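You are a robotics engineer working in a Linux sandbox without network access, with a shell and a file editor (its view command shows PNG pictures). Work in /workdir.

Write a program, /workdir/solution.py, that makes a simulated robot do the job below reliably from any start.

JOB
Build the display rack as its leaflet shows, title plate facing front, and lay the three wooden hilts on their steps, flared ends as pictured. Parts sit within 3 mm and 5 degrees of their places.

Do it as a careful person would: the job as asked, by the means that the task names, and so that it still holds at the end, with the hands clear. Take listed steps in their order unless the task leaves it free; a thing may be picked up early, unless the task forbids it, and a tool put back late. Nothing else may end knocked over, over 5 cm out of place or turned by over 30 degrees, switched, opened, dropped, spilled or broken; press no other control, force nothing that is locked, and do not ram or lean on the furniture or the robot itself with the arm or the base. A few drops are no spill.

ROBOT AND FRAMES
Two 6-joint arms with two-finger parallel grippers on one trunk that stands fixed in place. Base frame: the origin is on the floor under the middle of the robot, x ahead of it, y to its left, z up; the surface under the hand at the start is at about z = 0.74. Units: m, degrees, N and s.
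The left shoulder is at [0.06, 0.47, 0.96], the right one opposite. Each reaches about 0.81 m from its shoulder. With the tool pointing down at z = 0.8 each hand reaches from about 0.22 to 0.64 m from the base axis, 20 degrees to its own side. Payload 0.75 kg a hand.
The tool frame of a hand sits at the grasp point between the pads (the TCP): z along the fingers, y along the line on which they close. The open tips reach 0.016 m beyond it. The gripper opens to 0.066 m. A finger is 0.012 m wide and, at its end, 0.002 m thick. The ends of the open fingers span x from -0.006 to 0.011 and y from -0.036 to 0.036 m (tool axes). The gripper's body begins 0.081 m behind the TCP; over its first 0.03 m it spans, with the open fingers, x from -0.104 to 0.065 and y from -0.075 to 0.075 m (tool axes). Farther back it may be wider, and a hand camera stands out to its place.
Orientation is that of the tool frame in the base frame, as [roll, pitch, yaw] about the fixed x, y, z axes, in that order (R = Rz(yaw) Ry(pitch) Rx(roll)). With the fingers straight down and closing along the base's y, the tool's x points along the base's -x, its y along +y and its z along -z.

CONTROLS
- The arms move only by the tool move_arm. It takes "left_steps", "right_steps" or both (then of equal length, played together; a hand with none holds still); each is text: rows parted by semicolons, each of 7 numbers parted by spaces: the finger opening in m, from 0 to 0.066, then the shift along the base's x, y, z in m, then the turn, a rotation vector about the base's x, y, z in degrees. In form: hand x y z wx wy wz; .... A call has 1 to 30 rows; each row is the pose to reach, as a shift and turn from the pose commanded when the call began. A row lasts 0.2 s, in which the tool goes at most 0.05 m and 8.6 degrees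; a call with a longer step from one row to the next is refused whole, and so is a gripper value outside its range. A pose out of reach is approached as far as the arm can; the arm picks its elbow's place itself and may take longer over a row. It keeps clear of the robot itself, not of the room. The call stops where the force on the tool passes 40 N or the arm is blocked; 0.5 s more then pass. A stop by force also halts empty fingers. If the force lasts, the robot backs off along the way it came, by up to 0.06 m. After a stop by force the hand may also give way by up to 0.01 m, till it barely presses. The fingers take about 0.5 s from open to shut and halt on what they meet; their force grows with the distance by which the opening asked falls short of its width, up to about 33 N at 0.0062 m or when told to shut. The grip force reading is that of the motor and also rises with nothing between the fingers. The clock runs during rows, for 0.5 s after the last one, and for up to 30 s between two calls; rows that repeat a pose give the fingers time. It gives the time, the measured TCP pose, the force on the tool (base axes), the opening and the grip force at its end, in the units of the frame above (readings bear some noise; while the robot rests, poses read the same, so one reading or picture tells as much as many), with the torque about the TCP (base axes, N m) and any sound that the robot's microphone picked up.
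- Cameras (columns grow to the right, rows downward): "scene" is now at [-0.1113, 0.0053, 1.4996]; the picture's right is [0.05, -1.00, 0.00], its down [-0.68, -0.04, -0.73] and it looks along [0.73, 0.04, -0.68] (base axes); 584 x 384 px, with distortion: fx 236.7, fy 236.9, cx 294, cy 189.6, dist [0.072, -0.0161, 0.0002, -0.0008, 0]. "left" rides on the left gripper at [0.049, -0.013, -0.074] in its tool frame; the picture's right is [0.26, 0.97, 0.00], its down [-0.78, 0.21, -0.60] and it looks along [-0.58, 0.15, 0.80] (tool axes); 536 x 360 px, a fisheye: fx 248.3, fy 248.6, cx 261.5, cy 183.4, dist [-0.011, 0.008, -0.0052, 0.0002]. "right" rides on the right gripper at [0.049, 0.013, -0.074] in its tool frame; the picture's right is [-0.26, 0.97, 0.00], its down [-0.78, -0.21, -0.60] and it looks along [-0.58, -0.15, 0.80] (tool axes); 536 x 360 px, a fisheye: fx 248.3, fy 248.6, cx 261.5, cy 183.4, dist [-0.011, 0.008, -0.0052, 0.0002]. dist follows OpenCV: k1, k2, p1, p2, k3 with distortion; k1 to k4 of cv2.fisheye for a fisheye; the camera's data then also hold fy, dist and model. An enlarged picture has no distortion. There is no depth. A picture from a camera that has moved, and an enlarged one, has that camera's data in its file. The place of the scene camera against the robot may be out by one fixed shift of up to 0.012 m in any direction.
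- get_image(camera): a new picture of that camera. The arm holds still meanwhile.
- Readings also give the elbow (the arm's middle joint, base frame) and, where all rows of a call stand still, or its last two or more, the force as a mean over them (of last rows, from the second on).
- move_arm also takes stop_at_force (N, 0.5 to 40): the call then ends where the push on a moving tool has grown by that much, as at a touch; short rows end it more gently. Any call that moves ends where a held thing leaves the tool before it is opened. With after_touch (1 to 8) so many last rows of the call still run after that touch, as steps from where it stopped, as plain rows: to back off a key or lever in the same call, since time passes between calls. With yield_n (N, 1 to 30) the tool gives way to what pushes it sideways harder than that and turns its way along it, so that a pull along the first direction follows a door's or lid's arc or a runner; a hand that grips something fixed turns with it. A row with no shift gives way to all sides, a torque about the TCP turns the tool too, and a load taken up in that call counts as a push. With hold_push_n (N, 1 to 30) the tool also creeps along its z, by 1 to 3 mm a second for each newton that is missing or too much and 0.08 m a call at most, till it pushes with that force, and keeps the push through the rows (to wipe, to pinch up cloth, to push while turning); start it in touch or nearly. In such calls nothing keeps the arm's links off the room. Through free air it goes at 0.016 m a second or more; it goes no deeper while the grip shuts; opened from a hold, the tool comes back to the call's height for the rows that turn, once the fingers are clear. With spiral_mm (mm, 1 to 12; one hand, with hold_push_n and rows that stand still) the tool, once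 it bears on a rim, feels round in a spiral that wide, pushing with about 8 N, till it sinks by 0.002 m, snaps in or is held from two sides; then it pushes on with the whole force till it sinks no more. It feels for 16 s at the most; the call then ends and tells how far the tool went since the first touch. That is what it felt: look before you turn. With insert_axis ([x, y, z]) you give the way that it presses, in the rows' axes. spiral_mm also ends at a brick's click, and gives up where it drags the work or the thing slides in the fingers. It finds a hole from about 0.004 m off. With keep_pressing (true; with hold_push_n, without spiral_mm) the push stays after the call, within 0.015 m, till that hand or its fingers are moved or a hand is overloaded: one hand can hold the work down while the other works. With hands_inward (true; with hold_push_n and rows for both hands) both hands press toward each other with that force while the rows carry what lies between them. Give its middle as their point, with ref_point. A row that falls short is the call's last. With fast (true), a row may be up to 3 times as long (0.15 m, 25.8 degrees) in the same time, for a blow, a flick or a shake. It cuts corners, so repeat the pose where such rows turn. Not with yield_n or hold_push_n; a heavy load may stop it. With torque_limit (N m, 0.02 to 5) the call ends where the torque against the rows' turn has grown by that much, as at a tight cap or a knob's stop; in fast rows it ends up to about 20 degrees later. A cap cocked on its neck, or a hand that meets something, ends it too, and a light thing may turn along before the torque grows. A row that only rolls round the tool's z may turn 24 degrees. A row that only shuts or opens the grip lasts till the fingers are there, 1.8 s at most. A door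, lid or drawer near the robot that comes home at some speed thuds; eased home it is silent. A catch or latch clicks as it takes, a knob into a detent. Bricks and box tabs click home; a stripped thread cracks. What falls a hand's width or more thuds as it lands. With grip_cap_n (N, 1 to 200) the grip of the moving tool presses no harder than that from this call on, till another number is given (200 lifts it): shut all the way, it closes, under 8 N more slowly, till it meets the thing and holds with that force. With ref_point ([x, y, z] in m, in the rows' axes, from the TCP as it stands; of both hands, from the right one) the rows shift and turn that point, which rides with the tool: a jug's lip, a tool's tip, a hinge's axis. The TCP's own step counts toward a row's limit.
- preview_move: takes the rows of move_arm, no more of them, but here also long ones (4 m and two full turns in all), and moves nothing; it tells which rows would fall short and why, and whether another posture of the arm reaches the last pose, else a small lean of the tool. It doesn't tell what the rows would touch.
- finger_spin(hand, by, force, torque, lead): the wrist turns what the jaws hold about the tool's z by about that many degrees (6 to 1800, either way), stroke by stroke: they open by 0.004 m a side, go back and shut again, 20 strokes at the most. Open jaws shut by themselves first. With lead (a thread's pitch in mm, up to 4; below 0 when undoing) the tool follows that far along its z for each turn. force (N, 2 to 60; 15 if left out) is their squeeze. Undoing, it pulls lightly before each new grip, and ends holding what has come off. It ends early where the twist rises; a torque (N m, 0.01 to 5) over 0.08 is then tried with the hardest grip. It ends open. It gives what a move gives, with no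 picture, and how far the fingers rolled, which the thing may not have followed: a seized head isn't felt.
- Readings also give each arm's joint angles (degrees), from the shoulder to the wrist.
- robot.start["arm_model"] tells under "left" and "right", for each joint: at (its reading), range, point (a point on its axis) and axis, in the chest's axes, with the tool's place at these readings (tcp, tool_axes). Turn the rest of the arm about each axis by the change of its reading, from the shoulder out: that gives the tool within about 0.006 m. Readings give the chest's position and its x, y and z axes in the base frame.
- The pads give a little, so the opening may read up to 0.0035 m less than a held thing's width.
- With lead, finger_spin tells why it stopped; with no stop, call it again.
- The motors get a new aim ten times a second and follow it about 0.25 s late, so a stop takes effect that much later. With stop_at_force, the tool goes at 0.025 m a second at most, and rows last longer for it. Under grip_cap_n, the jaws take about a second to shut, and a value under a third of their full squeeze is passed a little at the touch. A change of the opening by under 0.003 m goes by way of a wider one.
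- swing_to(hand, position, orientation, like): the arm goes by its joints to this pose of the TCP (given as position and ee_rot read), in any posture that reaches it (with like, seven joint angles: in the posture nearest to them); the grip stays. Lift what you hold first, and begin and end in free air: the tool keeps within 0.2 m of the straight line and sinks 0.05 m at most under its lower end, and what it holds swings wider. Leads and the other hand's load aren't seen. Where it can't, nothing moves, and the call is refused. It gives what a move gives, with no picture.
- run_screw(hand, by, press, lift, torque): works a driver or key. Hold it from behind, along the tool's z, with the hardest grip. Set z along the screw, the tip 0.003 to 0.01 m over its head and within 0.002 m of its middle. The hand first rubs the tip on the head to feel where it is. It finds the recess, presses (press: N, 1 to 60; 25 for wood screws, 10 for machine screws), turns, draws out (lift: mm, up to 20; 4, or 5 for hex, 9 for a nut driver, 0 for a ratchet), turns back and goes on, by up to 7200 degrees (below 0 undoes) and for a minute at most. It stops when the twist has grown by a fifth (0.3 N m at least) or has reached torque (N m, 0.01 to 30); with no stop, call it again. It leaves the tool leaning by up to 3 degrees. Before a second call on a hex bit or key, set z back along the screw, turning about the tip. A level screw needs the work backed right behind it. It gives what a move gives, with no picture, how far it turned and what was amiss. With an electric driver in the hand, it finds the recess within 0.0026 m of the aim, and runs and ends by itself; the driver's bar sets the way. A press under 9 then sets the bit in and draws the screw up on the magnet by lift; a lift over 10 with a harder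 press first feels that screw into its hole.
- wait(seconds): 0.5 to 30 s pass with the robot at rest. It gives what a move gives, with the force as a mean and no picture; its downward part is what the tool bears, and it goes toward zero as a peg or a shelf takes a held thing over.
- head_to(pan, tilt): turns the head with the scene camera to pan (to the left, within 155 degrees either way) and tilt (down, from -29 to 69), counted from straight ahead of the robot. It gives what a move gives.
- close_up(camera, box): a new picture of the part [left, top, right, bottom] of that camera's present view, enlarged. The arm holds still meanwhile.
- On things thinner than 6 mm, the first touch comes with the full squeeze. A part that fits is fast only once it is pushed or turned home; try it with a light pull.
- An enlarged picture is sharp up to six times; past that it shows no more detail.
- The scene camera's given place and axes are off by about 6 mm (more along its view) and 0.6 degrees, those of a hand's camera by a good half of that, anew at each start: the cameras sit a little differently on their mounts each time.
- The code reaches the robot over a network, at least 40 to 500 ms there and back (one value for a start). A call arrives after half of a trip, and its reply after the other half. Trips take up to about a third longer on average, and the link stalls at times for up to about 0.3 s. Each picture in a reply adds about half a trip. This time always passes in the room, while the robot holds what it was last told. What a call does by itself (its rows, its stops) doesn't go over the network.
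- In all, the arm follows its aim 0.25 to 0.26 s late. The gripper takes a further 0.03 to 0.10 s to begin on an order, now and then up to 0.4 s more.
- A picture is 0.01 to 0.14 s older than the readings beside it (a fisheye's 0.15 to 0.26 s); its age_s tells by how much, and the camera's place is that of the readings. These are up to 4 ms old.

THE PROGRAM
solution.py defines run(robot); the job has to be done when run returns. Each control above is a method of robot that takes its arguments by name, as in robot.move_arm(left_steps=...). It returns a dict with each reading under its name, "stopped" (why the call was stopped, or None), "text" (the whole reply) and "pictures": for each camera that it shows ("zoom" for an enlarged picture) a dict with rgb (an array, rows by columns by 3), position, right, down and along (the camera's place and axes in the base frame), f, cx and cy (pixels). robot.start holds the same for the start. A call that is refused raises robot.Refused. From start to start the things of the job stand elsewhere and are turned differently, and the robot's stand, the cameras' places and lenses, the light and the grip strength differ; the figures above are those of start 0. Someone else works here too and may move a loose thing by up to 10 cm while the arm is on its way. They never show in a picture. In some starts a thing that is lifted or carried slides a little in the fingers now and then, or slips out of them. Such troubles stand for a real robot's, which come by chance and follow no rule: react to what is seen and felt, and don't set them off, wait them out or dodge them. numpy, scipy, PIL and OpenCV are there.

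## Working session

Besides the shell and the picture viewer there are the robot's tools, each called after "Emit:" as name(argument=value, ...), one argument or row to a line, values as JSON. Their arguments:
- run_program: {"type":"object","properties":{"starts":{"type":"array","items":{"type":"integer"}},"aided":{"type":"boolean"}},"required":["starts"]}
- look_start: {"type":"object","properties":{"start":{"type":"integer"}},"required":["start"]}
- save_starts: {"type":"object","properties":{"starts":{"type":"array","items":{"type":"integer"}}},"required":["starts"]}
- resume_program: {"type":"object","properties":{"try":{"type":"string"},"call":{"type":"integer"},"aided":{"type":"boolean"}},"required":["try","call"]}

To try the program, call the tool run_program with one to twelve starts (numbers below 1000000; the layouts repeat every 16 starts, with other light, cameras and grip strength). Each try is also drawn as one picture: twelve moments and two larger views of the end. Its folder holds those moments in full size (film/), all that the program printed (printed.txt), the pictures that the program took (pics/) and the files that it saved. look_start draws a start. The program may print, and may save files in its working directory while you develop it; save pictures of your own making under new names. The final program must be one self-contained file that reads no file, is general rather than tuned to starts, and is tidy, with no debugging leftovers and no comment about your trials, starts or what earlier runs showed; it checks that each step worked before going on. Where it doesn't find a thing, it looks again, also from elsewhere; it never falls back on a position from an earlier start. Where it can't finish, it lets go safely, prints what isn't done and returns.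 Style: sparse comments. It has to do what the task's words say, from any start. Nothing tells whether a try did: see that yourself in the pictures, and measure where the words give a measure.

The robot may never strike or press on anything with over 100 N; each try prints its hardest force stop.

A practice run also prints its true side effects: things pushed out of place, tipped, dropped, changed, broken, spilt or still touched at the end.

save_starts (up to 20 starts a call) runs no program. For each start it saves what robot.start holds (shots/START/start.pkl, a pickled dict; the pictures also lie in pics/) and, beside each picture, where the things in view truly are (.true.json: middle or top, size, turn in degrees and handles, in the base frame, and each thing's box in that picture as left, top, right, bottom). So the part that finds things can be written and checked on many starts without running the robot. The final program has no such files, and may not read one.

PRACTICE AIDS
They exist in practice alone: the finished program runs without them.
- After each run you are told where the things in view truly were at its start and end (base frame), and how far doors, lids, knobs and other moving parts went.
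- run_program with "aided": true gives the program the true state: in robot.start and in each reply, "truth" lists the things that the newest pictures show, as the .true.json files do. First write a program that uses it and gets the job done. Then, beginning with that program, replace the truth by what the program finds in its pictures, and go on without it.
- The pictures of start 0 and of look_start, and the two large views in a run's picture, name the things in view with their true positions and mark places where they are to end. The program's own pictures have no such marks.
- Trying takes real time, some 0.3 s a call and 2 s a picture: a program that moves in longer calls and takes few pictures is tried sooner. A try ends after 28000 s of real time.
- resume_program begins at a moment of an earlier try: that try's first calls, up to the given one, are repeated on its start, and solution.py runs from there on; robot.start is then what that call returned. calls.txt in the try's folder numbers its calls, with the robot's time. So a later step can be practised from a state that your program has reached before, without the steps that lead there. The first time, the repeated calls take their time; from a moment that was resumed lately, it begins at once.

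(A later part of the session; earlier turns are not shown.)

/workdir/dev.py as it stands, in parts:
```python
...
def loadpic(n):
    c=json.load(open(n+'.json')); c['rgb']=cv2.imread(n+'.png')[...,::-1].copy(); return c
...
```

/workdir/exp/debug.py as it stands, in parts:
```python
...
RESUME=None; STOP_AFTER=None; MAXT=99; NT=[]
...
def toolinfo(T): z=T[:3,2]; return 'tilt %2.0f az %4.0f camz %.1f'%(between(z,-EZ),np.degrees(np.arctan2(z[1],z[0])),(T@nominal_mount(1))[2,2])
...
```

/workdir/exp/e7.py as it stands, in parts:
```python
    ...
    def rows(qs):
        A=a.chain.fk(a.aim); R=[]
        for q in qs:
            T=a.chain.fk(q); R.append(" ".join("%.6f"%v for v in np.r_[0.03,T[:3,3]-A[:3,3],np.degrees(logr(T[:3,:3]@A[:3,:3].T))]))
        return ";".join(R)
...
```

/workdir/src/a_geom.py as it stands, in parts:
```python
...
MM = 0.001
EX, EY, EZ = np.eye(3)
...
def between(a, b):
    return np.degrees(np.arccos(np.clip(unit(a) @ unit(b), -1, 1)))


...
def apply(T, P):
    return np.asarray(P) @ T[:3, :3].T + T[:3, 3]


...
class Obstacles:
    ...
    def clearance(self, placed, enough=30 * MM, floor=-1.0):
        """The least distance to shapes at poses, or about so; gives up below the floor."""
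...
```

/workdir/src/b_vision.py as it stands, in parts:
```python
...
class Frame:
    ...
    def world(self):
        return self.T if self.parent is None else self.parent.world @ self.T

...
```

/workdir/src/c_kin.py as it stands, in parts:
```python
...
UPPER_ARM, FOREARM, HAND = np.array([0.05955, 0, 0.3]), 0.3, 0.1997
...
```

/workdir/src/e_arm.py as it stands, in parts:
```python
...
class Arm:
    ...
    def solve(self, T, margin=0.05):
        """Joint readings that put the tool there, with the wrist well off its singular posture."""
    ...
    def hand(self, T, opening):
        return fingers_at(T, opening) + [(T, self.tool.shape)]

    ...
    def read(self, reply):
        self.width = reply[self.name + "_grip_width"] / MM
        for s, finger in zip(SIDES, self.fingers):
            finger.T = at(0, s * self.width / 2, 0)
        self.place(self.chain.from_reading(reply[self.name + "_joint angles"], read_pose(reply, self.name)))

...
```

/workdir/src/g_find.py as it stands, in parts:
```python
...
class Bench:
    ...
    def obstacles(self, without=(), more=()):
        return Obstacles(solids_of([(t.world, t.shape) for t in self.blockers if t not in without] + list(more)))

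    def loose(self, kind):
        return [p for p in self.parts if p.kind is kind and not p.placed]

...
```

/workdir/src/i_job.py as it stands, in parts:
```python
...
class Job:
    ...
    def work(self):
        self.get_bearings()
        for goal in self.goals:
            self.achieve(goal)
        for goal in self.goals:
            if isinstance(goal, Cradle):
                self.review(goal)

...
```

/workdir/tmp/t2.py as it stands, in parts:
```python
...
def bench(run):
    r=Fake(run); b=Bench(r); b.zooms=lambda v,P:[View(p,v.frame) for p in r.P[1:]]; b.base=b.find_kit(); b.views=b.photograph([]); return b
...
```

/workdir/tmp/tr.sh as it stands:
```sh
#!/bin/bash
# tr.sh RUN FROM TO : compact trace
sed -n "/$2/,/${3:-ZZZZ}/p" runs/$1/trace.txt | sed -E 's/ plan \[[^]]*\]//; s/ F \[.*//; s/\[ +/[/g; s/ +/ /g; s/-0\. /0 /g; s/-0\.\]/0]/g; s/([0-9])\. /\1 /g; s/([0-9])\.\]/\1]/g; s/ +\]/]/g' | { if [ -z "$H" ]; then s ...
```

```bash
cd /workdir && H=1 W=230 tmp/tr.sh 028_start54 '===== title' '===== red' | sed -E 's/cam \[[^]]*\]//; s/ roll.*//' | cut -c1-170
```

```text
===== title plate 559
-- state 559 title plate t=968
 look 563 r q0.65/368  | title plate m0.83 0.83/59 [0.2 -0.2 -1.2 -0.1 -0.7 -0.1]
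 look 565 r q0.64/344  | title plate m0.68 0.68/71 [-0.2 -0.5 0 0 0.4 -0.3]
 close_on 565 right title plate tilt 0 az -38 camz -0.8 at [0 -27 19] w 2.9 centre [-152.6 -0.7 14.2]
 closed 569 width 1.8 off [0.37 -0.91 -0.41 0.01 0.17 -0.18]
 look 572 r q0.67/419  | title plate m0.50 0.76/82 [0 0 -0.1 -0.1 -1.3 0]
-- state 572 title plate t=1000
 set_in 572 title plate right tilt 1 az 179 camz -0.8 [62 55 52 0 74 149]
 look 576 r q0.68/432 0.78/730 0.58/1097  | title plate m0.69 0.73/81 0.77/40 0.60/69 [0.3 -0.2 1.2 1.2 -0.3 -0.3] | host 0.76/437 [-0.6 0.2 0]
 look 581 r q0.63/332 0.78/685 0.62/943  | title plate m0.72 0.59/82 0.86/36 0.79/69 [-0.4 -0.1 0.7 0 1.4 -0.2] | host 0.69/362 [-0.6 0.1 0]
 look 586 r q0.63/345 0.78/682 0.60/970  | title plate m0.69 0.56/82 0.86/36 0.77/69 [0.1 0.1 0.5 -0.2 0 -0.2] | host 0.67/364 [-0.6 0.1 -0.1]
 inch 587 h 4.5->4.9 aim [0.8 0 0] err [-0.1 -0.7 0] rot [-0.1 0.2 -0.4]
 inch 588 h 2.0->1.8 aim [0.2 0 0] err [-0.3 -1.1 0] rot [-0.4 0.3 -0.3]
 PUSH 589 h -4.5->0.6 aim [0 0 0] err [0.9 2.4 0] rot [0.5 0 -0.3]
 STIR 590 h 0.4 err [1.2 1.3 0]
 look 595 r q0.66/341 0.78/685 0.60/959  | title plate m0.74 0.63/81 0.90/37 0.78/69 [-0.1 0.2 0.4 0.1 0.1 0] | host 0.68/361 [-0.6 0.1 -0.1]
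 inch 596 h 4.5->1.9 aim [0.8 0.7 0] err [-0.6 -1.6 0] rot [-0.3 0.3 0.1]
 inch 597 h 2.0->1.5 aim [0.3 0.7 0] err [0.2 -1.3 0] rot [-0.2 0.2 0.1]
 PUSH 598 h -4.5->0.7 aim [0.1 0.7 0] err [1.2 -0.4 0] rot [0.1 -0.1 -0.2]
 STIR 599 h 0.7 err [0.7 0.3 0]
 look 604 r q0.64/346 0.78/659 0.61/966  | title plate m0.69 0.55/83 0.87/38 0.77/67 [0 -0.1 0.6 0.5 0.2 -0.2] | host 0.68/347 [-0.6 0.1 -0.1]
 inch 605 h 4.5->6.3 aim [1.4 -0.8 0] err [-0.3 -0.2 0] rot [0.7 0 -0.1]
 inch 606 h 2.0->2.8 aim [0.9 -0.8 0] err [0.2 0.3 0] rot [0.7 0 -0.1]
 PUSH 607 h -4.5->1.4 aim [0.6 -0.8 0] err [0.4 0.4 0] rot [0.9 -0.2 0]
 STIR 608 h 1.4 err [0.7 0 0]
 look 613 r q0.63/372 0.78/657 0.62/939  | title plate m0.75 0.64/83 0.91/35 0.80/69 [0.1 -0.2 -0.3 -1.1 -0.4 0] | host 0.64/347 [-0.6 0.1 -0.1]
 inch 614 h 4.5->2.7 aim [-0.5 0.2 0] err [-0.5 -2.1 0] rot [-1.5 -0.1 -0.1]
 inch 615 h 2.0->-0.1 aim [-1.1 0.2 0] err [-0.3 -2.4 0] rot [-1.6 0 -0.1]
 look 620 r q0.65/338 0.78/686 0.60/944  | title plate m0.70 0.56/85 0.85/39 0.79/68 [-0.1 -0.1 0.2 0.3 0.2 0] | host 0.67/364 [-0.6 0.1 -0.1]
 inch 621 h 4.5->3.1 aim [2 0.8 0] err [-1.1 -0.8 0] rot [0 0.4 0]
 inch 622 h 2.0->1.8 aim [1.5 0.8 0] err [-0.7 -0.4 0] rot [0.1 0.3 0]
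 PUSH 623 h -4.5->1.4 aim [1.3 0.8 0] err [0.3 0.4 0] rot [0.4 0.1 0]
 STIR 624 h 1.5 err [2.3 2.3 0]
 look 629 r q0.66/349 0.77/663 0.61/969  | title plate m0.71 0.58/84 0.85/39 0.79/68 [-0.1 0.1 -0.3 -0.4 0.3 0] | host 0.70/349 [-0.6 0.1 -0.1]
 inch 630 h 4.5->4.1 aim [0.3 -1.6 0] err [-0.8 -0.1 0] rot [-0.5 0.2 0]
 inch 631 h 2.0->3.7 aim [-0.2 -1.6 0] err [-0.5 0 0] rot [-0.5 0.2 0.1]
 PUSH 632 h -4.5->0.7 aim [-0.4 -1.6 0] err [-1 0.2 0] rot [-0.4 0.2 0.1]
 STIR 633 h 0.2 err [-1.5 -0.4 0]
 look 638 r q0.67/339 0.78/649 0.61/935  | title plate m0.72 0.64/83 0.85/37 0.75/71 [0 -0.4 -1.6 -2.5 -0.2 0.1] | host 0.69/320 [-0.6 0.1 -0.1]
 shifted in hand m0.72 [0 -0.4 -1.6 -2.5 -0.2 0.1]
 look 643 r q0.70/339 0.78/667 0.61/983  | title plate m0.78 0.73/83 0.89/44 0.77/69 [0.1 0.1 0.2 -0.2 -0.2 -0.1] | host 0.72/371 [-0.6 0.1 -0.1]
 inch 644 h 4.5->3.3 aim [2.6 -0.7 0] err [-1.8 -0.8 0] rot [-0.2 -0.1 0.1]
 inch 645 h 2.0->2.7 aim [2.1 -0.7 0] err [-1.3 -0.5 0] rot [-0.2 -0.1 0.1]
 PUSH 646 h -4.5->1.0 aim [1.9 -0.7 0] err [-0.2 1.4 0] rot [0.2 -0.4 0]
 STIR 647 h 1.0 err [1.2 0 0]
 TROUBLE 647 the title plate doesn't go in [1.8, 25.0]
-- state 647 title plate t=1127
 set_in 647 title plate right tilt 2 az 91 camz -0.8 [62 53 56 0 69 148]
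 look 651 r q0.67/460 0.79/733 0.59/1117  | title plate m0.74 0.72/84 0.84/48 0.71/69 [0 0.4 0.8 0.5 0.1 0.2] | host 0.76/462 [-0.6 0.2 -0.1]
 look 656 r q0.63/369 0.79/653 0.61/966  | title plate m0.76 0.65/83 0.92/43 0.80/69 [0.3 -0.4 -1 -1.1 -0.9 -0.3] | host 0.65/353 [-0.6 0.1 -0.1]
 look 661 r q0.66/363 0.79/650 0.61/974  | title plate m0.78 0.65/83 0.92/48 0.84/68 [-0.3 0.2 0.2 0 0.8 0.1] | host 0.67/355 [-0.6 0.1 -0.1]
 inch 662 h 4.5->5.2 aim [-0.4 0.7 0] err [-0.7 1.1 0] rot [0.3 0.6 0.2]
 inch 663 h 2.0->1.3 aim [-0.1 0.2 0] err [-0.6 0.3 0] rot [0.1 0.7 0.1]
 PUSH 664 h -4.5->1.1 aim [0 0 0] err [-0.4 1 0] rot [0.3 0.6 0.1]
 STIR 665 h -6.2 err [-1.3 -0.4 0]
 look 670 r q0.65/315 0.76/606 0.59/857  | title plate m0.77 0.74/58 0.89/33 0.73/45 [0.1 -0.4 -0.6 -0.8 -0.3 -0.2] | host 0.59/332 [-0.6 0.1 -0.1]
 STIR 672 h -7.5 err [-1.3 0 0]
 look 676 r q0.64/307 0.76/606 0.58/849  | title plate m0.75 0.72/59 0.88/33 0.70/45 [0.2 -0.1 0.4 0.3 -0.2 -0.2] | host 0.58/335 [-0.5 0.1 -0.1]
 home 676 True [-0.32 0.4 0.99 -0.59 1.16 -0.01] w 1.8
 look 682 r q0.67/474 0.76/709 0.57/1117  | title plate m0.80 0.88/60 0.88/48 0.67/63 [-0.3 0.3 -0.5 0.5 -1.6 0.3] | host 0.64/420 [-0.5 0.2 -0.1]
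 result [-0.27 0.7 0.54 -0.11 -0.4 0.28] merit 0.80
===== cream hilt 682
-- state 682 cream hilt t=1173
 look 684 r q0.64/272  | cream hilt m0.68 0.68/124 [-0.4 0.5 -0.6 -0.1 0.3 0.2]
 look 687 r q0.65/286  | cream hilt m0.74 0.74/143 [-0.1 0 0.3 0.2 0 0]
 close_on 687 right cream hilt tilt 15 az 89 camz -0.9 at [0 -6 -5] w 33 centre [-46.5 -309.8 21.7]
 closed 691 width 28.7 off [-0.52 -0.22 -0.22 -0.14 0.03 -0.12]
 look 694 r q0.63/306  | cream hilt m0.66 0.66/148 [-0.5 0.3 0 0.3 0.1 0.3]
-- state 694 cream hilt t=1192
 set_in 694 cream hilt right tilt 21 az 46 camz -0.9 [62 47 62 -8 51 151]
 look 698 r q0.67/608 0.71/1004 0.59/1197  | cream hilt m0.70 0.62/149 0.72/109 0.76/148 [0 0.5 0.1 0.2 0 -0.1] | host 0.68/370 [-0.3 0.2 -0.1]
 look 702 r q0.67/561 0.72/986 0.59/1020  | cream hilt m0.74 0.71/147 0.76/104 0.76/143 [0 -0.2 0.2 0.1 0 0] | host 0.68/359 [-0.3 0.1 -0.1]
 PUSH 703 h -7.0->-7.2 aim [0 0 0] err [-0.8 -0.5 0] rot [0.1 0 0]
 look 706 r q0.67/544 0.71/977 0.58/985  | cream hilt m0.70 0.70/148 0.71/106 0.69/133 [0 0 0 0.1 0 0] | host 0.68/355 [-0.3 0.1 -0.2]
 look 712 r q0.67/646 0.72/989 0.56/1177  | cream hilt m0.73 0.74/123 0.75/122 0.72/150 [-0.3 -1.7 1.3 0.2 0.1 0.1] | host 0.68/375 [-0.4 0.2 -0.2]
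 result [-0.31 -1.81 -0.06 0.13 0.04 0.08] merit 0.73
-- state 712 cream hilt t=1223
 look 717 l q0.71/759  | cream hilt m0.80 0.80/111 [0 -0.4 -1 -0.5 0 0.1]
 look 719 l q0.70/703  | cream hilt m0.74 0.74/126 [0.1 0.3 0 0 0 0]
 close_on 719 left cream hilt tilt 15 az -89 camz -0.9 at [0 -6 -1] w 33 centre [-36.7 -0.7 74.1]
 prod inch 723 want 0.31 got [-2.24 2.85 -3.32]
 closed 724 width 28.7 off [-1.22 0.5 -2.35 -0.13 -0.1 -0.38]
 look 727 l q0.63/475 0.74/969 0.66/1557  | cream hilt m0.77 0.68/138 0.79/120 0.86/116 [-0.4 0.8 0 0.4 0.1 0.3] | host 0.67/422 [-0.8 0 -0.2]
-- state 727 cream hilt t=1259
 set_in 727 cream hilt left tilt 15 az -90 camz -0.9 [50 33 89 11 47 132]
 look 731 l q0.64/489 0.75/1005 0.64/1606  | cream hilt m0.78 0.68/137 0.83/121 0.83/113 [-0.1 -0.4 -0.1 0 0 0.1] | host 0.67/421 [-0.8 0 -0.2]
 PUSH 732 h -7.0->-3.8 aim [0 0 0] err [-2.4 -0.2 0] rot [-0.3 -0.6 0.3]
 look 735 l q0.64/462 0.75/984 0.65/1592  | cream hilt m0.78 0.66/137 0.83/120 0.86/113 [0.2 0.5 0 -0.1 0 -0.1] | host 0.68/419 [-0.8 -0.1 -0.2]
 PUSH 736 h -7.0->-3.5 aim [0 0 0] err [-0.2 -0.1 0] rot [-1 -0.8 0.5]
 look 739 l q0.63/488 0.75/987 0.65/1586  | cream hilt m0.78 0.69/137 0.79/120 0.86/113 [-0.1 -0.1 0 -0.1 0 0.1] | host 0.67/420 [-0.8 0 -0.2]
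 PUSH 740 h -7.0->-5.1 aim [0 0 0] err [0.2 0.6 0] rot [-1.2 -1.1 0.5]
 look 743 l q0.62/493 0.75/984 0.66/1574  | cream hilt m0.79 0.69/137 0.82/118 0.85/113 [0 0.1 0 -0.1 0 0] | host 0.66/421 [-0.8 0 -0.2]
 look 747 l q0.65/464 0.75/994 0.66/1603  | cream hilt m0.81 0.68/137 0.86/120 0.88/113 [0 -0.3 -0.1 0 0 0] | host 0.68/422 [-0.8 -0.1 -0.2]
 PUSH 748 h -7.0->-6.8 aim [0 0 0] err [-1.5 0.3 0] rot [0.2 0.3 -0.3]
 look 751 l q0.63/466 0.74/981 0.66/1563  | cream hilt m0.79 0.71/137 0.80/120 0.86/116 [0 0.1 0 0 0 0] | host 0.67/420 [-0.8 -0.1 -0.2]
 look 757 l q0.70/690 0.73/1102 0.65/1741  | cream hilt m0.78 0.78/110 0.74/141 0.82/136 [0 -2.4 0.8 -0.2 0.1 0] | host 0.67/449 [-0.8 0 -0.2]
 result [-0.51 -0.8 0.07 -0.13 0.37 -0.16] merit 0.78
===== red hilt 757
```

```bash
cd /workdir && H=1 W=230 tmp/tr.sh 028_start50 '===== title' '===== red' | sed -E 's/cam \[[^]]*\]//; s/ roll.*//' | cut -c1-170
```

```text
===== title plate 615
-- state 615 title plate t=1280
 look 618 r q0.66/476  | title plate m0.81 0.81/62 [0.7 -0.5 0.5 -0.5 -4.3 -0.3]
 look 620 r q0.64/471  | title plate m0.73 0.73/75 [0.2 0.3 -0.6 -0.1 0.1 -0.2]
 close_on 620 right title plate tilt 4 az -9 camz -0.8 at [0 0 20] w 2.9 centre [-151.5 -0.1 15.4]
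 prod inch 624 want 0.15 got [2.03 -0.32 -0.09]
 closed 625 width 2.0 off [-1.5 1.45 -0.06 0.08 0.18 0.13]
 look 628 r q0.68/498  | title plate m0.63 0.63/62 [-0.1 0.8 0 -0.2 0.4 -0.2]
-- state 628 title plate t=1312
 set_in 628 title plate right tilt 0 az 16 camz -0.8 [56 36 89 -3 56 -31]
 look 632 r q0.71/458 0.80/678 0.66/1244  | title plate m0.69 0.74/62 0.72/25 0.59/42 [0 0.1 0.1 0.1 -0.2 -0.1] | host 0.76/428 [-0.3 0.2 0]
 look 637 r q0.68/375 0.78/591 0.66/1119  | title plate m0.78 0.78/67 0.78/18 0.78/41 [0.1 -0.5 0.2 -0.9 -0.8 0.1] | host 0.63/335 [-0.3 0.3 0]
 inch 638 h 4.5->2.6 aim [-0.4 0.7 0] err [-1.2 -2 0] rot [-1.3 -0.4 0.3]
 inch 639 h 2.0->1.3 aim [-0.1 0.2 0] err [-0.8 -0.6 0] rot [-1.1 -0.6 0.3]
 PUSH 640 h -4.5->-0.1 aim [0 0 0] err [0 -0.1 0] rot [-1 -0.6 0.3]
 STIR 641 h -1.2 err [0 1.1 0]
 look 646 r q0.71/369 0.78/605 0.66/1112  | title plate m0.82 0.85/67 0.75/25 0.80/40 [0 0.2 0.3 1.9 0 -0.1] | host 0.66/361 [-0.3 0.3 -0.1]
 shifted in hand m0.82 [0 0.2 0.3 1.9 0 -0.1]
 look 651 r q0.67/374 0.78/612 0.67/1090  | title plate m0.82 0.84/60 0.76/22 0.81/41 [0 0.2 0 0.7 0 0.1] | host 0.68/354 [-0.3 0.3 -0.1]
 inch 652 h 4.5->5.1 aim [-0.3 1.4 0] err [0.2 0.4 0] rot [0.7 -0.1 0.1]
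 inch 653 h 2.0->2.7 aim [0 0.9 0] err [-0.4 0.3 0] rot [0.7 -0.1 0.1]
 PUSH 654 h -4.5->-0.8 aim [0.1 0.7 0] err [-0.1 0.7 0] rot [0.8 -0.3 0.2]
 STIR 655 h -5.0 err [-0.5 -0.4 0]
 look 660 r q0.66/315 0.77/590 0.66/1087  | title plate m0.77 0.86/44 0.73/14 0.63/25 [0.1 0 -0.3 -0.5 -0.1 0.2] | host 0.63/317 [-0.2 0.3 -0.1]
 home 660 True [-0.04 0.59 0.61 0.42 -0.26 0.14] w 2.0
 look 666 r q0.68/539 0.76/670 0.65/1256  | title plate m0.82 0.95/49 0.74/15 0.71/48 [-0.3 -0.2 -0.5 -0.7 0.2 -0.2] | host 0.64/384 [-0.3 0.2 -0.1]
 result [-0.3 0.17 0.13 -0.32 -0.07 -0.01] merit 0.82
===== cream hilt 666
-- state 666 cream hilt t=1378
 look 668 r q0.58/360  | cream hilt m0.74 0.74/104 [-0.9 1 -0.6 0.2 0.4 -2.3]
 look 670 r q0.61/348  | cream hilt m0.74 0.74/125 [0 -0.3 0.1 0.1 0 0]
 close_on 670 right cream hilt tilt 15 az -98 camz -0.9 at [0 -6 -1] w 33 centre [-47 -309.9 22]
 prod inch 674 want -0.30 got [1.13 -3.5 -0.04]
 closed 675 width 28.7 off [-0.44 -2.54 -1.53 -0.1 0.18 -0.26]
 look 678 r q0.58/386  | cream hilt m0.75 0.75/138 [0.2 0.2 0.1 0.3 0.3 -0.1]
-- state 678 cream hilt t=1405
 set_in 678 cream hilt right tilt 21 az -47 camz -0.9 [60 42 74 -24 74 -17]
 look 682 r q0.60/737 0.75/609 0.63/1192  | cream hilt m0.59 0.61/138 0.70/36 0.74/58 [-0.1 0.3 0.2 0.1 0.1 0] | host 0.67/349 [-0.2 0.2 -0.1]
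 look 686 r q0.64/685 0.76/538 0.62/1039  | cream hilt m0.61 0.66/138 0.79/38 0.82/49 [-0.1 0.1 0 -0.2 -0.1 0.1] | host 0.65/332 [-0.1 0.1 -0.1]
 PUSH 687 h -7.0->-7.0 aim [0 0 0] err [0.6 -0.5 0] rot [-0.2 -0.1 0.2]
 look 690 r q0.65/651 0.76/522 0.62/1004  | cream hilt m0.57 0.65/138 0.74/38 0.79/48 [0 0.1 0 0 0 0] | host 0.64/328 [-0.1 0.1 -0.1]
 look 696 r q0.65/896 0.76/547 0.62/1145  | cream hilt m0.61 0.71/111 0.63/70 0.75/70 [-1.2 -1.6 1 0.2 -0.2 0] | host 0.66/373 [-0.2 0.1 -0.1]
 result [-0.49 -1.86 0.01 0.05 -0.08 0.08] merit 0.61
-- state 696 cream hilt t=1439
 look 699 r q0.62/657  | cream hilt m0.71 0.71/121 [-0.3 -0.3 -0.3 -0.3 0.2 0]
 look 701 r q0.66/601  | cream hilt m0.74 0.74/145 [0.1 0.3 -0.1 0.2 -0.1 0]
 close_on 701 right cream hilt tilt 21 az 134 camz -0.9 at [-1 -6 -5] w 33 centre [-37 -1.2 74.5]
 prod inch 705 want 1.25 got [-0.01 0.1 0]
 closed 706 width 28.9 off [-0.75 2.43 1.15 0.41 -0.21 0.15]
 look 709 r q0.66/451 0.71/1050 0.62/1095  | cream hilt m0.70 0.71/147 0.67/125 0.72/79 [0 0.4 -0.9 -0.2 0 0] | host 0.68/375 [-0.2 0.4 -0.1]
-- state 709 cream hilt t=1467
 set_in 709 cream hilt right tilt 21 az 134 camz -0.9 [43 38 81 21 66 127]
 look 713 r q0.60/459 0.71/1110 0.62/1117  | cream hilt m0.72 0.69/148 0.73/129 0.77/79 [-0.1 -0.2 0 -0.1 0.1 0.1] | host 0.68/368 [-0.2 0.5 -0.1]
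 PUSH 714 h -7.0->-4.3 aim [0 0 0] err [-0.2 -0.7 0] rot [0.3 -1 -0.2]
 look 717 r q0.65/453 0.72/1080 0.61/1115  | cream hilt m0.74 0.72/147 0.75/127 0.76/78 [0.2 0.5 -0.1 0.1 0 0] | host 0.68/377 [-0.1 0.5 -0.1]
 PUSH 718 h -7.0->-5.6 aim [0 0 0] err [-0.8 -1.2 0] rot [0.5 -1.1 -0.3]
 look 721 r q0.66/452 0.71/1061 0.62/1113  | cream hilt m0.73 0.72/147 0.72/124 0.77/79 [0.1 0.1 0 0.1 0 0] | host 0.68/376 [-0.1 0.5 -0.1]
 PUSH 722 h -7.0->-6.2 aim [0 0 0] err [-0.2 -0.3 0] rot [0.8 -1.4 -0.4]
 look 725 r q0.65/459 0.72/1053 0.62/1109  | cream hilt m0.74 0.73/147 0.73/123 0.77/79 [0 0.1 0 0 0 0] | host 0.68/376 [-0.1 0.5 -0.1]
 look 731 r q0.64/614 0.71/1146 0.64/1256  | cream hilt m0.72 0.73/123 0.69/147 0.78/106 [-1 -2.3 -0.3 -0.7 0.6 -0.1] | host 0.67/434 [-0.2 0.5 -0.1]
 result [-0.29 0.69 0.27 0.1 -1.17 0.2] merit 0.72
===== red hilt 731
```

```bash
cd /workdir && ls runs/028_start49 | grep -v '^o_' ; head -c 900 runs/028_start49/calls.txt; ls runs/028_start49/pics | wc -l; ls runs/028_start49/pics | sed -n '1,6p;400,410p'; df -h /workdir | tail -1; cat tmp/sim.py | head -80; cat src/c_kin.py
```

```text
calls.txt
end.pkl
film
film.png
log.pkl
pics
printed.txt
solution.py
states.pkl
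trace.txt
1 1.4 s swing_to
2 2.4 s swing_to
3 8.1 s move_arm
4 11.7 s move_arm
5 12.9 s head_to
6 13.1 s get_image
7 14.1 s close_up
8 14.3 s close_up
9 14.6 s close_up
10 14.8 s close_up
11 15.0 s close_up
12 15.2 s close_up
13 49.1 s move_arm
14 49.2 s get_image
15 55.7 s move_arm
16 55.8 s get_image
17 64.2 s move_arm
18 65.0 s move_arm
19 65.1 s get_image
20 71.4 s move_arm
21 76.3 s move_arm
22 76.4 s get_image
23 83.2 s move_arm
24 83.3 s get_image
25 91.6 s move_arm
26 92.5 s move_arm
27 92.6 s get_image
28 98.7 s move_arm
29 107.0 s move_arm
30 107.2 s get_image
31 110.4 s move_arm
32 110.6 s get_image
33 112.5 s move_arm
34 113.4 s move_arm
35 114.5 s move_arm
36 115.7 s move_arm
37 117.2 s move_arm
38 119.0 s move_arm
39 119.2 s get_image
40 124.1 s move_arm
41 124.2 s close_up
42 124.5 s close_up
43 125.7 s get_image
44 128.5 s move_arm
45 129.7 s move_arm
46 129.9 s close_up
47 130.1 s952
000_left.json
000_left.png
000_right.json
000_right.png
000_scene.json
000_scene.png
400_zoom.png
401_zoom.json
401_zoom.png
402_left.json
402_left.png
405_zoom.json
405_zoom.png
406_zoom.json
406_zoom.png
407_left.json
407_left.png
/dev/vda        252G  4.6G   77G   6% /
"""kinematic dry run of the job on the true layouts, no vision"""
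from dev import *
import time
def truth(n):
    d=json.load(open('/workdir/shots/%d/pics/000_scene.true.json'%(n%16))); return d['things'] if isinstance(d,dict) else d
def toolinfo(T):
    z=T[:3,2]; return 'tilt %2.0f az %4.0f camz %.1f'%(between(z,-EZ),np.degrees(np.arctan2(z[1],z[0])),(T@nominal_mount(1))[2,2])
class Fake:
    def __init__(s,n):
        s.start=pickle.load(open('/workdir/shots/%d/start.pkl'%n,'rb')); s.t=0; s.calls=0; s.looks=0; s.worst=[]
        s.ch={k:Chain(s.start['arm_model'][k],s.start['chest position']) for k in ('left','right')}
        s.q={k:np.radians(np.array(s.start[k+'_joint angles'])[JOINTS]) for k in s.ch}; s.w={k:0.066 for k in s.ch}; s.catch={k:0 for k in s.ch}
    def reply(s):
        r={'stopped':None,'time':s.t,'text':''}; s.calls+=1
        for k in s.ch:
            T=s.ch[k].fk(s.q[k]); r[k+'_position']=T[:3,3]; r[k+'_ee_rot']=Rotation.from_matrix(T[:3,:3]).as_euler('xyz',degrees=True)
            r[k+'_joint angles']=np.degrees(np.insert(s.q[k],2,0)); r[k+'_grip_width']=max(s.w[k],s.catch[k]); r[k+'_contact_force']=np.zeros(3)
        return r
    def swing_to(s,**k): s.q[k['hand']]=np.radians(np.array(k['like'])[JOINTS]); return s.reply()
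    def move_arm(s,**k):
        for side in s.ch:
            if side+'_steps' in k:
                A=s.ch[side].fk(s.q[side]); rows=[np.array(r.split(),float) for r in k[side+'_steps'].split(';')]; s.t+=0.2*len(rows)+0.8
                for r in rows:
                    T=pose(A[:3,3]+r[1:4],rotv(np.radians(r[4:]))@A[:3,:3]); q=min(s.ch[side].solutions(T,-0.01),key=lambda q:np.abs(q-s.q[side]).sum(),default=None); s.w[side]=r[0]
                    if q is None or np.abs(q-s.q[side]).max()>0.8: print('   !! row unreachable/jump',side,None if q is None else np.degrees(q-s.q[side]))
                    if q is not None: s.q[side]=q
        return s.reply()
Arm.calibrate=lambda s,v:None
Arm.play=lambda s,q:(np.zeros(6),np.full(6,1e-9))
class F: views=[None]
def look(self,arm,parts=(),goal=None):
    r=getattr(self.robot,'r',self.robot); r.t+=0.5; r.looks+=1
    for p in parts:
        p.merit=0.8
        if getattr(p,'placed',0): continue
        g=getattr(self,'seating',None)
        if g is not None and g.firm and p.parent is not None and g.error(p.world)[0]<0: p.T=inv(p.parent.world)@shifted(p.world,g.way*g.error(p.world)[0]*MM)
    return F
if os.environ.get('SMOKE'):
    real=Job.look; fake=look; SEEN={}
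    def get_image(s,camera):
        p=dict(s.start['pictures'][camera]); T=s.ch[camera].fk(s.q[camera])@nominal_mount(1 if camera=='left' else -1)
        p.update(position=T[:3,3],right=T[:3,0],down=T[:3,1],along=T[:3,2]); return {'pictures':{camera:p},'text':''}
    def close_up(s,camera,box):
        p=s.start['pictures']['scene'] if camera=='scene' else get_image(s,camera)['pictures'][camera]; k=584/(box[2]-box[0])
        return {'pictures':{'zoom':dict(**{a:p[a] for a in('position','right','down','along')},rgb=p['rgb'],f=p['f']*k,cx=(p['cx']-box[0])*k,cy=(p['cy']-box[1])*k)},'text':''}
    Fake.get_image=get_image; Fake.close_up=close_up
    def look(self,arm,parts=(),goal=None):
        b=self.bench
        key=(goal and goal.name,len(parts))
        if key not in SEEN:
            fr=b.things+[b.head,arm.camera,arm.tool]; keep=[f.T for f in fr]; e=arm.error,arm.doubt,arm.q
            SEEN[key]=real(self,arm,parts,goal)
            for f,T in zip(fr,keep): f.T=T
            arm.error,arm.doubt,arm.q=e
        fake(self,arm,parts,goal); return SEEN[key]
Job.look=look
def search(s,k):
    if not PUT: return
    k=getattr(k,'kind',k); p=PUT.pop(); LINE.append('PUT %s'%(p.centre*1000).round()); s.bench.parts.append(Part(k,shifted(p.world,-EZ*(p.shape.points@p.world[2,:3]+p.world[2,3]).min()),FLAT))
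PUT=[]; _put=Job.put_down
def put(s,arm,g): p=arm.held; _put(s,arm,g); search(s,p.kind) if not PUT.append(p) else 0
Job.put_down=put
Job.search=search
_close=Job.close_on
def close_on(self,arm,part,grasp):
    getattr(self.robot,'r',self.robot).catch[arm.name]=(grasp.width-1)*MM; _close(self,arm,part,grasp)
    LINE.append('%s[%s w%.0f p%s]'%(arm.name[0].upper(),toolinfo(arm.tool.world),grasp.width,(apply(grasp.T,[0.003,0,0.013])*1000).round().astype(int)))
Job.close_on=close_on
_set=Job.set_in
def set_in(self,arm,goal):
    g=Grasp(inv(arm.held.world)@arm.tool.world,arm.width+1); T=goal.world@g.T; q=arm.solve(T,0)
    LINE.append('-> %s bend %.2f wrist %.2f room %.1f'%(toolinfo(T),q[2]-.2,q[4],self.obstacles(arm).clearance(arm.hand(T,g.opening-4))*1000))
    self.seating=goal; _set(self,arm,goal); self.seating=None
Job.set_in=set_in
if os.environ.get('SMOKE'):
    os.makedirs('tmp/smoke',exist_ok=True); os.chdir('tmp/smoke'); exec(open('/workdir/exp/debug.py').read())
def build(n):
    r=Fake(n); r.Refused=KeyError; r=Wrap(r) if os.environ.get('SMOKE') else r; j=Job(r); tr=truth(n); U=min([t['centre'] for t in tr if t['name']=='stepped upright'],key=lambda c:c[1]); O=np.array([U[0]-0.0575,U[1]-0.215,0.752])


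# ---------------------------------------------------------------- kinematics

JOINTS = [0, 1, 3, 4, 5, 6]
UPPER_ARM, FOREARM, HAND = np.array([0.05955, 0, 0.3]), 0.3, 0.1997


def rz(a):
    c, s = np.cos(a), np.sin(a)
    return np.array([[c, -s, 0], [s, c, 0], [0, 0, 1]])


def ry(a):
    c, s = np.cos(a), np.sin(a)
    return np.array([[c, 0, s], [0, 1, 0], [-s, 0, c]])


class Chain:
    """One arm; joint angles in radians, without the dummy third joint."""

    def __init__(self, model, chest):
        self.shoulder = np.array(chest) + model["point"][1]
        self.way = np.sign(model["axis"][0][2])
        self.low, self.high = np.radians(np.array(model["range"])[JOINTS]).T

    def links(self, q):
        base = rz(self.way * q[0])
        upper, fore = base @ ry(q[1]), base @ ry(q[1] + q[2])
        elbow = self.shoulder + upper @ UPPER_ARM
        wrist = elbow + fore[:, 2] * FOREARM
        rolled = fore @ rz(self.way * q[3])
        tool = rolled @ ry(q[4]) @ rz(self.way * q[5])
        axes = np.array([self.way * EZ, base[:, 1], base[:, 1], self.way * fore[:, 2], rolled[:, 1],
                         self.way * tool[:, 2]])
        points = np.array([self.shoulder, self.shoulder, elbow, wrist, wrist, wrist])
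        return pose(wrist + tool[:, 2] * HAND, tool), axes, points

    def fk(self, q):
        return self.links(q)[0]

    def jacobian(self, q):
        """Motion of the tool in its own axes by the joints."""
        T, axes, points = self.links(q)
        return np.vstack([(np.cross(axes, T[:3, 3] - points) @ T[:3, :3]).T, (axes @ T[:3, :3]).T])

    def solutions(self, T, margin=0.0):
        d = T[:3, 3] - T[:3, 2] * HAND - self.shoulder
        upper, reach = np.linalg.norm(UPPER_ARM), np.linalg.norm(d)
        c = (reach ** 2 - upper ** 2 - FOREARM ** 2) / (2 * upper * FOREARM)
        if abs(c) > 1:
            return []
        bend, crank = np.arccos(c), np.arctan2(UPPER_ARM[0], UPPER_ARM[2])
        waist = np.arctan2(d[1], d[0])
        lean = np.arctan2(np.hypot(d[0], d[1]), d[2]) - np.arctan2(FOREARM * np.sin(bend), upper + FOREARM * c)
        M = (rz(waist) @ ry(lean + bend)).T @ T[:3, :3]
        found = []
        for s in (1, -1):
            q = np.array([self.way * waist, lean - crank, bend + crank, self.way * np.arctan2(s * M[1, 2], s * M[0, 2]),
                          s * np.arccos(np.clip(M[2, 2], -1, 1)), self.way * np.arctan2(s * M[2, 1], -s * M[2, 0])])
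            if (q > self.low + margin).all() and (q < self.high - margin).all():
                found.append(q)
        return found

    def from_reading(self, angles, T):
        """The joint angles, sharpened by the finer reading of the tool's place."""
        q = np.radians(np.array(angles)[JOINTS])
        w = np.r_[np.full(3, 1 / (0.1 * MM)), np.full(3, 1 / np.radians(0.1))]
        A = np.vstack([self.jacobian(q) * w[:, None], np.eye(6) / np.radians(0.1)])
        return q + np.linalg.lstsq(A, np.r_[offset(self.fk(q), T) * w, np.zeros(6)], rcond=None)[0]


def read_pose(reply, side):
    turn = Rotation.from_euler("xyz", reply[side + "_ee_rot"], degrees=True)
    return pose(reply[side + "_position"], turn.as_matrix())
```

```bash
cd /workdir && for r in 50 55 49 54; do echo == $r; W=400 tmp/tr.sh 028_start$r '===== cream' | grep -E '=====|PUSH|result|inspect' | grep -B1 -E '=====|result' | grep -v '^--' | sed -E 's/ aim \[[^]]*\]//' | cut -c1-90 | head -30; done
```

```text
== 50
===== cream hilt 666
 PUSH 687 h -7.0->-7.0 err [0.6 -0.5 0] rot [-0.2 -0.1 0.2]
 result [-0.49 -1.86 0.01 0.05 -0.08 0.08] merit 0.61
 PUSH 722 h -7.0->-6.2 err [-0.2 -0.3 0] rot [0.8 -1.4 -0.4]
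 result [-0.29 0.69 0.27 0.1 -1.17 0.2] merit 0.72
===== red hilt 731
 PUSH 754 h -7.0->-7.1 err [-0.5 -0.7 0] rot [0 0.1 -0.4]
 result [-0.3 -0.34 -0.02 0.1 0.17 0.12] merit 0.66
===== brown hilt 763
 PUSH 787 h -7.0->-8.4 err [-1.2 0.3 0] rot [-0.2 0 -0.8]
 result [-0.03 1.07 -0.25 -0.09 0.01 0.09] merit 0.67
 inspect 796 cream hilt
 result [-0.44 0.59 0.22 -0.05 1.96 0.18] merit 0.75
 inspect 801 red hilt
 result [-0.3 -0.51 0.06 -0.07 0.94 0.03] merit 0.66
 inspect 804 brown hilt
 result [-0.02 1.11 -0.26 -0.17 -0.13 0] merit 0.67
== 55
===== cream hilt 807
 PUSH 827 h -7.0->-6.7 err [1.1 -0.6 0] rot [0.3 -0.3 0]
 result [0.04 0.18 -4.17 -4.09 -0.12 -0.65] merit 0.72
 PUSH 859 h -7.0->-8.3 err [-0.4 -1.3 0] rot [0.2 0 0.3]
 result [-0.37 0.26 -4.29 -4.27 -0.11 -0.13] merit 0.77
 PUSH 890 h -7.0->-6.3 err [-0.6 -0.5 0] rot [-0.4 0.1 -0.4]
 result [-0.86 0.9 -4.27 -4.28 0.06 0.02] merit 0.73
 PUSH 932 h -7.0->-9.2 err [0.6 -2.2 0] rot [-1.5 0.9 0.7]
 result [0.12 -0.59 -4 -4.16 0.76 -0.58] merit 0.71
 PUSH 966 h -7.0->-6.9 err [0.3 -0.9 0] rot [0.9 -0.7 -0.5]
 result [-0.55 -0.34 -4.15 -4.05 -0.64 0.16] merit 0.70
 PUSH 996 h -7.0->-6.9 err [-0.2 -0.2 0] rot [0.2 0 -0.4]
 result [-1.07 0.44 -4.26 -4.17 -0.05 0.1] merit 0.72
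 PUSH 1026 h -7.0->-7.3 err [-0.4 -1.3 0] rot [0.2 0.3 -0.3]
 result [-0.36 0.81 -4.17 -4.18 0.26 -0.2] merit 0.71
 PUSH 1061 h -7.0->-6.8 err [-0.8 -0.6 0] rot [0 0 -0.4]
 result [-1.38 -0.13 -4.23 -4.16 -0.02 0.44] merit 0.72
 PUSH 1095 h -7.0->-7.0 err [0.1 -0.5 0] rot [-0.1 0.2 -0.2]
 result [-0.19 0.52 -4.26 -4.11 0.27 -0.78] merit 0.71
 PUSH 1129 h -7.0->-7.3 err [-1.3 0.3 0] rot [0 -0.1 -0.1]
 result [-1.47 1.06 -4.26 -4.16 -0.23 0.63] merit 0.72
 PUSH 1160 h -7.0->-7.5 err [-0.6 -0.3 0] rot [0.1 0.1 0]
 result [-1.26 0.54 -4.26 -4.03 0.18 0.24] merit 0.70
===== red hilt 1185
 PUSH 1217 h -7.0->-7.8 err [0.3 -0.9 0] rot [-0.4 0.3 -0.2]
 result [-0.71 0.85 -0.1 0.01 0.15 0.17] merit 0.68
===== brown hilt 1226
 PUSH 1247 h -7.0->-6.4 err [0.8 -0.7 0] rot [0.4 -0.1 -0.2]
 result [-0.3 -0.77 0.16 -0.09 -0.11 0.2] merit 0.70
== 49
===== cream hilt 887
 PUSH 915 h -7.0->-7.0 err [2.1 1.1 0] rot [-0.1 0.1 -0.3]
 result [-0.07 1.32 -0.31 0.17 0.27 0.22] merit 0.72
===== red hilt 924
 PUSH 944 h -7.0->-6.5 err [-1.1 0.6 0] rot [0 0.2 0.2]
 result [0.42 -0.81 -0.56 0.06 0.21 0.13] merit 0.69
===== brown hilt 953
 PUSH 990 h -7.0->-6.7 err [1.2 0.7 0] rot [-0.5 0.6 -0.5]
 result [0.78 1.14 -0.92 0.03 0.38 0.03] merit 0.73
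 inspect 999 cream hilt
 result [-0.09 1.21 -0.22 0.07 -1.43 0.2] merit 0.72
 inspect 1004 red hilt
 result [0.42 -0.93 -0.68 0.04 0.21 0.13] merit 0.70
 inspect 1007 brown hilt
 result [0.73 1.07 -0.92 0.02 -1.46 -0.07] merit 0.76
== 54
===== cream hilt 682
 PUSH 703 h -7.0->-7.2 err [-0.8 -0.5 0] rot [0.1 0 0]
 result [-0.31 -1.81 -0.06 0.13 0.04 0.08] merit 0.73
 PUSH 748 h -7.0->-6.8 err [-1.5 0.3 0] rot [0.2 0.3 -0.3]
 result [-0.51 -0.8 0.07 -0.13 0.37 -0.16] merit 0.78
===== red hilt 757
 PUSH 783 h -7.0->-6.0 err [0.2 0 0] rot [-0.3 -0.1 0.1]
 result [-0.26 0.15 -0.13 0.09 0.34 -0.11] merit 0.63
===== brown hilt 792
 PUSH 816 h -7.0->-8.3 err [0 -0.6 0] rot [-0.1 0.2 -0.1]
 result [-0.03 -0.22 -0.41 -0.05 0.18 -0.05] merit 0.68
 inspect 825 cream hilt
 result [-0.43 -0.99 0.11 0 2.85 -0.06] merit 0.74
 inspect 830 red hilt
 result [-0.22 0.15 -0.11 0.01 -1.42 -0.16] merit 0.65
 inspect 833 brown hilt
 result [-0.09 -0.13 -0.33 -0.1 -0.71 -0.13] merit 0.72
```

```bash
cd /workdir && cat dev.py; ls tmp/*.py | tr '\n' ' '; cat > tmp/st.py <<'EOF'
"""load(run,call): a Job restored from a debug run's state"""
from dev import *
import types
os.makedirs('/workdir/tmp/smoke',exist_ok=True); _cwd=os.getcwd(); os.chdir('/workdir/tmp/smoke'); exec(open('/workdir/exp/debug.py').read()); os.chdir(_cwd)
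class R0:
    Refused=KeyError; n=0; t=0
def load(run,call):
    global RESUME
    S=pickle.load(open('/workdir/runs/%s/states.pkl'%run,'rb')); RESUME=dict(start=S['start'],state=S[call]); JOB.clear()
    return Job(R0())
EOF
cat > tmp/r1.py <<'EOF'
exec(open('/workdir/tmp/st.py').read())
j=load('028_start55',621); b=j.bench; g=[g for g in j.goals if g.part is None][0]; p=b.loose(g.kind)[0]; print(g.name,p.world.round(3))
arm=j.arms[1]; sh=apply(arm.base,arm.chain.shoulder); print(sh,np.linalg.norm(p.centre-sh))
around=b.obstacles([p]); rows=[]
for gr in g.kind.grasps:
    for S in g.kind.turns:
        T=p.world@S@gr.T
        if T[2,2]>0.1: continue
        w=np.linalg.norm(T[:3,3]-T[:3,2]*HAND-sh); q=arm.solve(T,0)
        room=around.clearance(arm.hand(T,gr.opening-4),0.02,-0.02)/MM
        rows.append((w,gr.width,toolinfo(T),None if q is None else np.degrees(q).round(),round(room,1),round(between(T[:3,1],EZ))))
for r in sorted(rows,key=lambda r:r[0]):
    if r[4]>-8: print(r)
    if r[0]>0.66: break
EOF
./py tmp/r1.py
```

```text
import json,pickle,glob,os,sys
def _load(*names):
    for n in names:
        exec(compile(open('/workdir/src/'+n+'.py').read(),n+'.py','exec'),globals())
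_load(*sorted(os.path.basename(f)[:-3] for f in glob.glob('/workdir/src/*.py')))
np.set_printoptions(precision=2,suppress=True,linewidth=200)
def loadpic(n):
    c=json.load(open(n+'.json')); c['rgb']=cv2.imread(n+'.png')[...,::-1].copy(); return c
def draw(view,marks,scale=2,crop=None,gain=1.0,dots=True):
    im=view.rgb
    if gain!=1: im=(255*(im/255.)**(1/gain)).astype(np.uint8)
    im=cv2.resize(im[...,::-1],None,fx=scale,fy=scale,interpolation=cv2.INTER_CUBIC)
    for m in marks:
        if m.view is not view: continue
        uv=view.project(apply(m.thing.world,m.P))
        sup=getattr(m,'support',np.zeros(len(m)))
        for p,s in zip(uv,sup):
            q=(p+0.5)*scale-0.5
            cv2.circle(im,(int(q[0]*16),int(q[1]*16)),14,(0,255,0) if s>0.4 else (0,0,255),-1,cv2.LINE_AA,4)
    if crop is not None:
        l,t,r,b=[int(c*scale) for c in crop]; im=im[t:b,l:r]
    return im
def sheet(ims,cols,out='/workdir/tmp/a.png'):
    w=max(i.shape[1] for i in ims);h=max(i.shape[0] for i in ims)
    M=np.zeros((h*((len(ims)+cols-1)//cols),w*cols,3),np.uint8)
    for k,i in enumerate(ims): M[k//cols*h:k//cols*h+i.shape[0],k%cols*w:k%cols*w+i.shape[1]]=i
    cv2.imwrite(out,M)
tmp/cal.py tmp/debug_before_e.py tmp/e.py tmp/e2.py tmp/ed.py tmp/fg.py tmp/fl.py tmp/fl2.py tmp/g.py tmp/h1.py tmp/jr.py tmp/jr2.py tmp/jr3.py tmp/kp.py tmp/lay.py tmp/lg.py tmp/m1.py tmp/m2.py tmp/mk_before_e.py tmp/pic.py tmp/s2.py tmp/s3.py tmp/sc.py tmp/sc2.py tmp/sc3.py tmp/sc4.py tmp/sim.py tmp/sim_before_e.py tmp/solution_025.py tmp/t1.py tmp/t2.py tmp/t5.py tmp/t6.py tmp/t7.py tmp/t9.py tmp/unused.py tmp/v.py left saddle of step 1 [[ 0.42  0.    0.91  0.28]
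 [-0.91  0.    0.42  0.28]
 [-0.   -1.    0.    0.01]
 [ 0.    0.    0.    1.  ]]
[-0.4   0.51  0.19] 0.7430879849243929
(np.float64(0.6067548987700775), 20.2, 'tilt 60 az  -65 camz 0.1', None, np.float64(6.1), 90)
(np.float64(0.6076590983374105), 20.2, 'tilt 60 az  -65 camz 0.1', None, np.float64(-0.9), 90)
(np.float64(0.6082753163886377), 42, 'tilt 60 az   25 camz 0.1', None, np.float64(0.8), 90)
(np.float64(0.6185623977484239), 20.2, 'tilt 45 az  -65 camz -1.0', None, np.float64(6.1), 90)
(np.float64(0.6190023925663309), 20.2, 'tilt 45 az  -65 camz -1.0', None, np.float64(-0.5), 90)
(np.float64(0.6205779714907362), 20.2, 'tilt 45 az  -65 camz -0.2', None, np.float64(6.4), 90)
(np.float64(0.6209687140464484), 20.2, 'tilt 45 az  -65 camz -0.2', None, np.float64(-0.6), 90)
(np.float64(0.6220105855938135), 42, 'tilt 45 az   25 camz -1.0', None, np.float64(1.0), 90)
(np.float64(0.6243044572400914), 42, 'tilt 45 az   25 camz -0.2', None, np.float64(2.3), 90)
(np.float64(0.6417053458452128), 20.2, 'tilt 30 az  -65 camz -1.0', None, np.float64(7.2), 90)
(np.float64(0.6417523835257557), 20.2, 'tilt 30 az  -65 camz -1.0', None, np.float64(0.2), 90)
(np.float64(0.6447127336459685), 20.2, 'tilt 30 az  -65 camz -0.4', None, np.float64(7.1), 90)
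(np.float64(0.6447269808220546), 20.2, 'tilt 30 az  -65 camz -0.4', None, np.float64(0.1), 90)
(np.float64(0.6478415951487809), 42, 'tilt 30 az   25 camz -1.0', None, np.float64(2.8), 90)
(np.float64(0.6511723071252962), 42, 'tilt 30 az   25 camz -0.4', None, np.float64(2.8), 90)
```

```bash
cd /workdir && cat > tmp/rp.py <<'EOF'
"""rp.py RUN STATE LAST: replay logged replies through the present code"""
exec(open('/workdir/tmp/st.py').read())
run_,first,last=sys.argv[1],int(sys.argv[2]),int(sys.argv[3])
L={e[0]:e for e in pickle.load(open('/workdir/runs/%s/log.pkl'%run_,'rb'))}
class End(BaseException): pass
class Replay:
    class Refused(Exception): pass
    def __init__(s): s.n=first; s.t=0
    def __getattr__(s,name):
        def f(**k):
            s.n+=1
            if s.n>last: raise End
            e=L[s.n]
            if e[1]!=name or k.get('camera')!=e[2].get('camera'): print('diverged at',s.n,name,k.get('camera'),e[1]); raise End
            o=dict(e[3],text='',pictures={}); s.last=o; s.t=o.get('time',s.t)
            if 'camera' in k:
                c='zoom' if name=='close_up' else k['camera']; o['pictures'][c]=loadpic('/workdir/runs/%s/pics/%03d_%s'%(run_,s.n,c))
            return o
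        return f
j=load(run_,first); r=Replay(); r.start=None; j.robot=j.bench.robot=r
for a in j.arms.values(): a.robot=r
os.chdir('/workdir/tmp/smoke')
try: j.work()
except End: pass
print(open('/workdir/tmp/smoke/trace.txt').read())
EOF
time ./py tmp/rp.py 028_start49 311 348 | sed -E 's/cam \[[^]]*\]//; s/ +/ /g' | cut -c1-230
```

```text
Traceback (most recent call last):
  File "/workdir/tmp/rp.py", line 23, in <module>
    try: j.work()
         ~~~~~~^^
  File "i_job.py", line 547, in work
  File "<string>", line 31, in <lambda>
  File "<string>", line 137, in achieve
  File "i_job.py", line 534, in achieve
  File "<string>", line 31, in <lambda>
  File "<string>", line 130, in advance
  File "i_job.py", line 487, in advance
  File "<string>", line 31, in <lambda>
  File "<string>", line 54, in set_in
  File "i_job.py", line 463, in set_in
  File "<string>", line 31, in <lambda>
  File "<string>", line 75, in look_at_held
  File "i_job.py", line 103, in look_at_held
  File "<string>", line 31, in <lambda>
  File "<string>", line 37, in look
  File "i_job.py", line 83, in look
  File "e_arm.py", line 148, in picture
  File "/workdir/tmp/rp.py", line 17, in f
    c='zoom' if name=='close_up' else k['camera']; o['pictures'][c]=loadpic('/workdir/runs/%s/pics/%03d_%s'%(run_,s.n,c))
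                                                                    ~~~~~~~^^^^^^^^^^^^^^^^^^^^^^^^^^^^^^^^^^^^^^^^^^^^^^
  File "/workdir/dev.py", line 8, in loadpic
    c=json.load(open(n+'.json')); c['rgb']=cv2.imread(n+'.png')[...,::-1].copy(); return c
                ~~~~^^^^^^^^^^^
FileNotFoundError: [Errno 2] No such file or directory: '/workdir/runs/028_start49/pics/315_zoom.json'

real	0m2.539s
user	0m2.374s
sys	0m0.126s
```

```bash
cd /workdir && ls runs/028_start49/pics | sort -n | awk -F_ '$1>=300 && $1<=326' | grep png | tr '\n' ' '; sed -n 305,326p runs/028_start49/calls.txt;  ls runs/028_start49/pics | sort -n | grep png | awk 'NR%25==0' | tr '\n' ' '; grep -c -E 'get_image|close_up' runs/028_start49/calls.txt
```

```text
300_right.png 311_right.png 313_zoom.png 314_zoom.png 315_right.png 318_zoom.png 319_zoom.png 320_right.png 326_zoom.png 305 550.0 s move_arm
306 550.9 s move_arm
307 552.0 s move_arm
308 553.6 s move_arm
309 555.2 s move_arm
310 556.8 s move_arm
311 557.0 s get_image
312 564.7 s move_arm
313 570.6 s move_arm
314 570.7 s close_up
315 570.9 s close_up
316 572.5 s get_image
317 577.0 s move_arm
318 578.2 s move_arm
319 578.4 s close_up
320 578.6 s close_up
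321 579.9 s get_image
322 584.3 s move_arm
323 585.1 s move_arm
324 586.4 s move_arm
325 592.5 s move_arm
326 593.5 s move_arm
059_left.png 130_right.png 192_zoom.png 244_zoom.png 313_zoom.png 376_zoom.png 427_left.png 471_zoom.png 515_left.png 573_left.png 629_zoom.png 695_zoom.png 758_left.png 816_left.png 876_zoom.png 935_zoom.png 980_right.png 1032_zoom.png 1067_zoom.png 473
```

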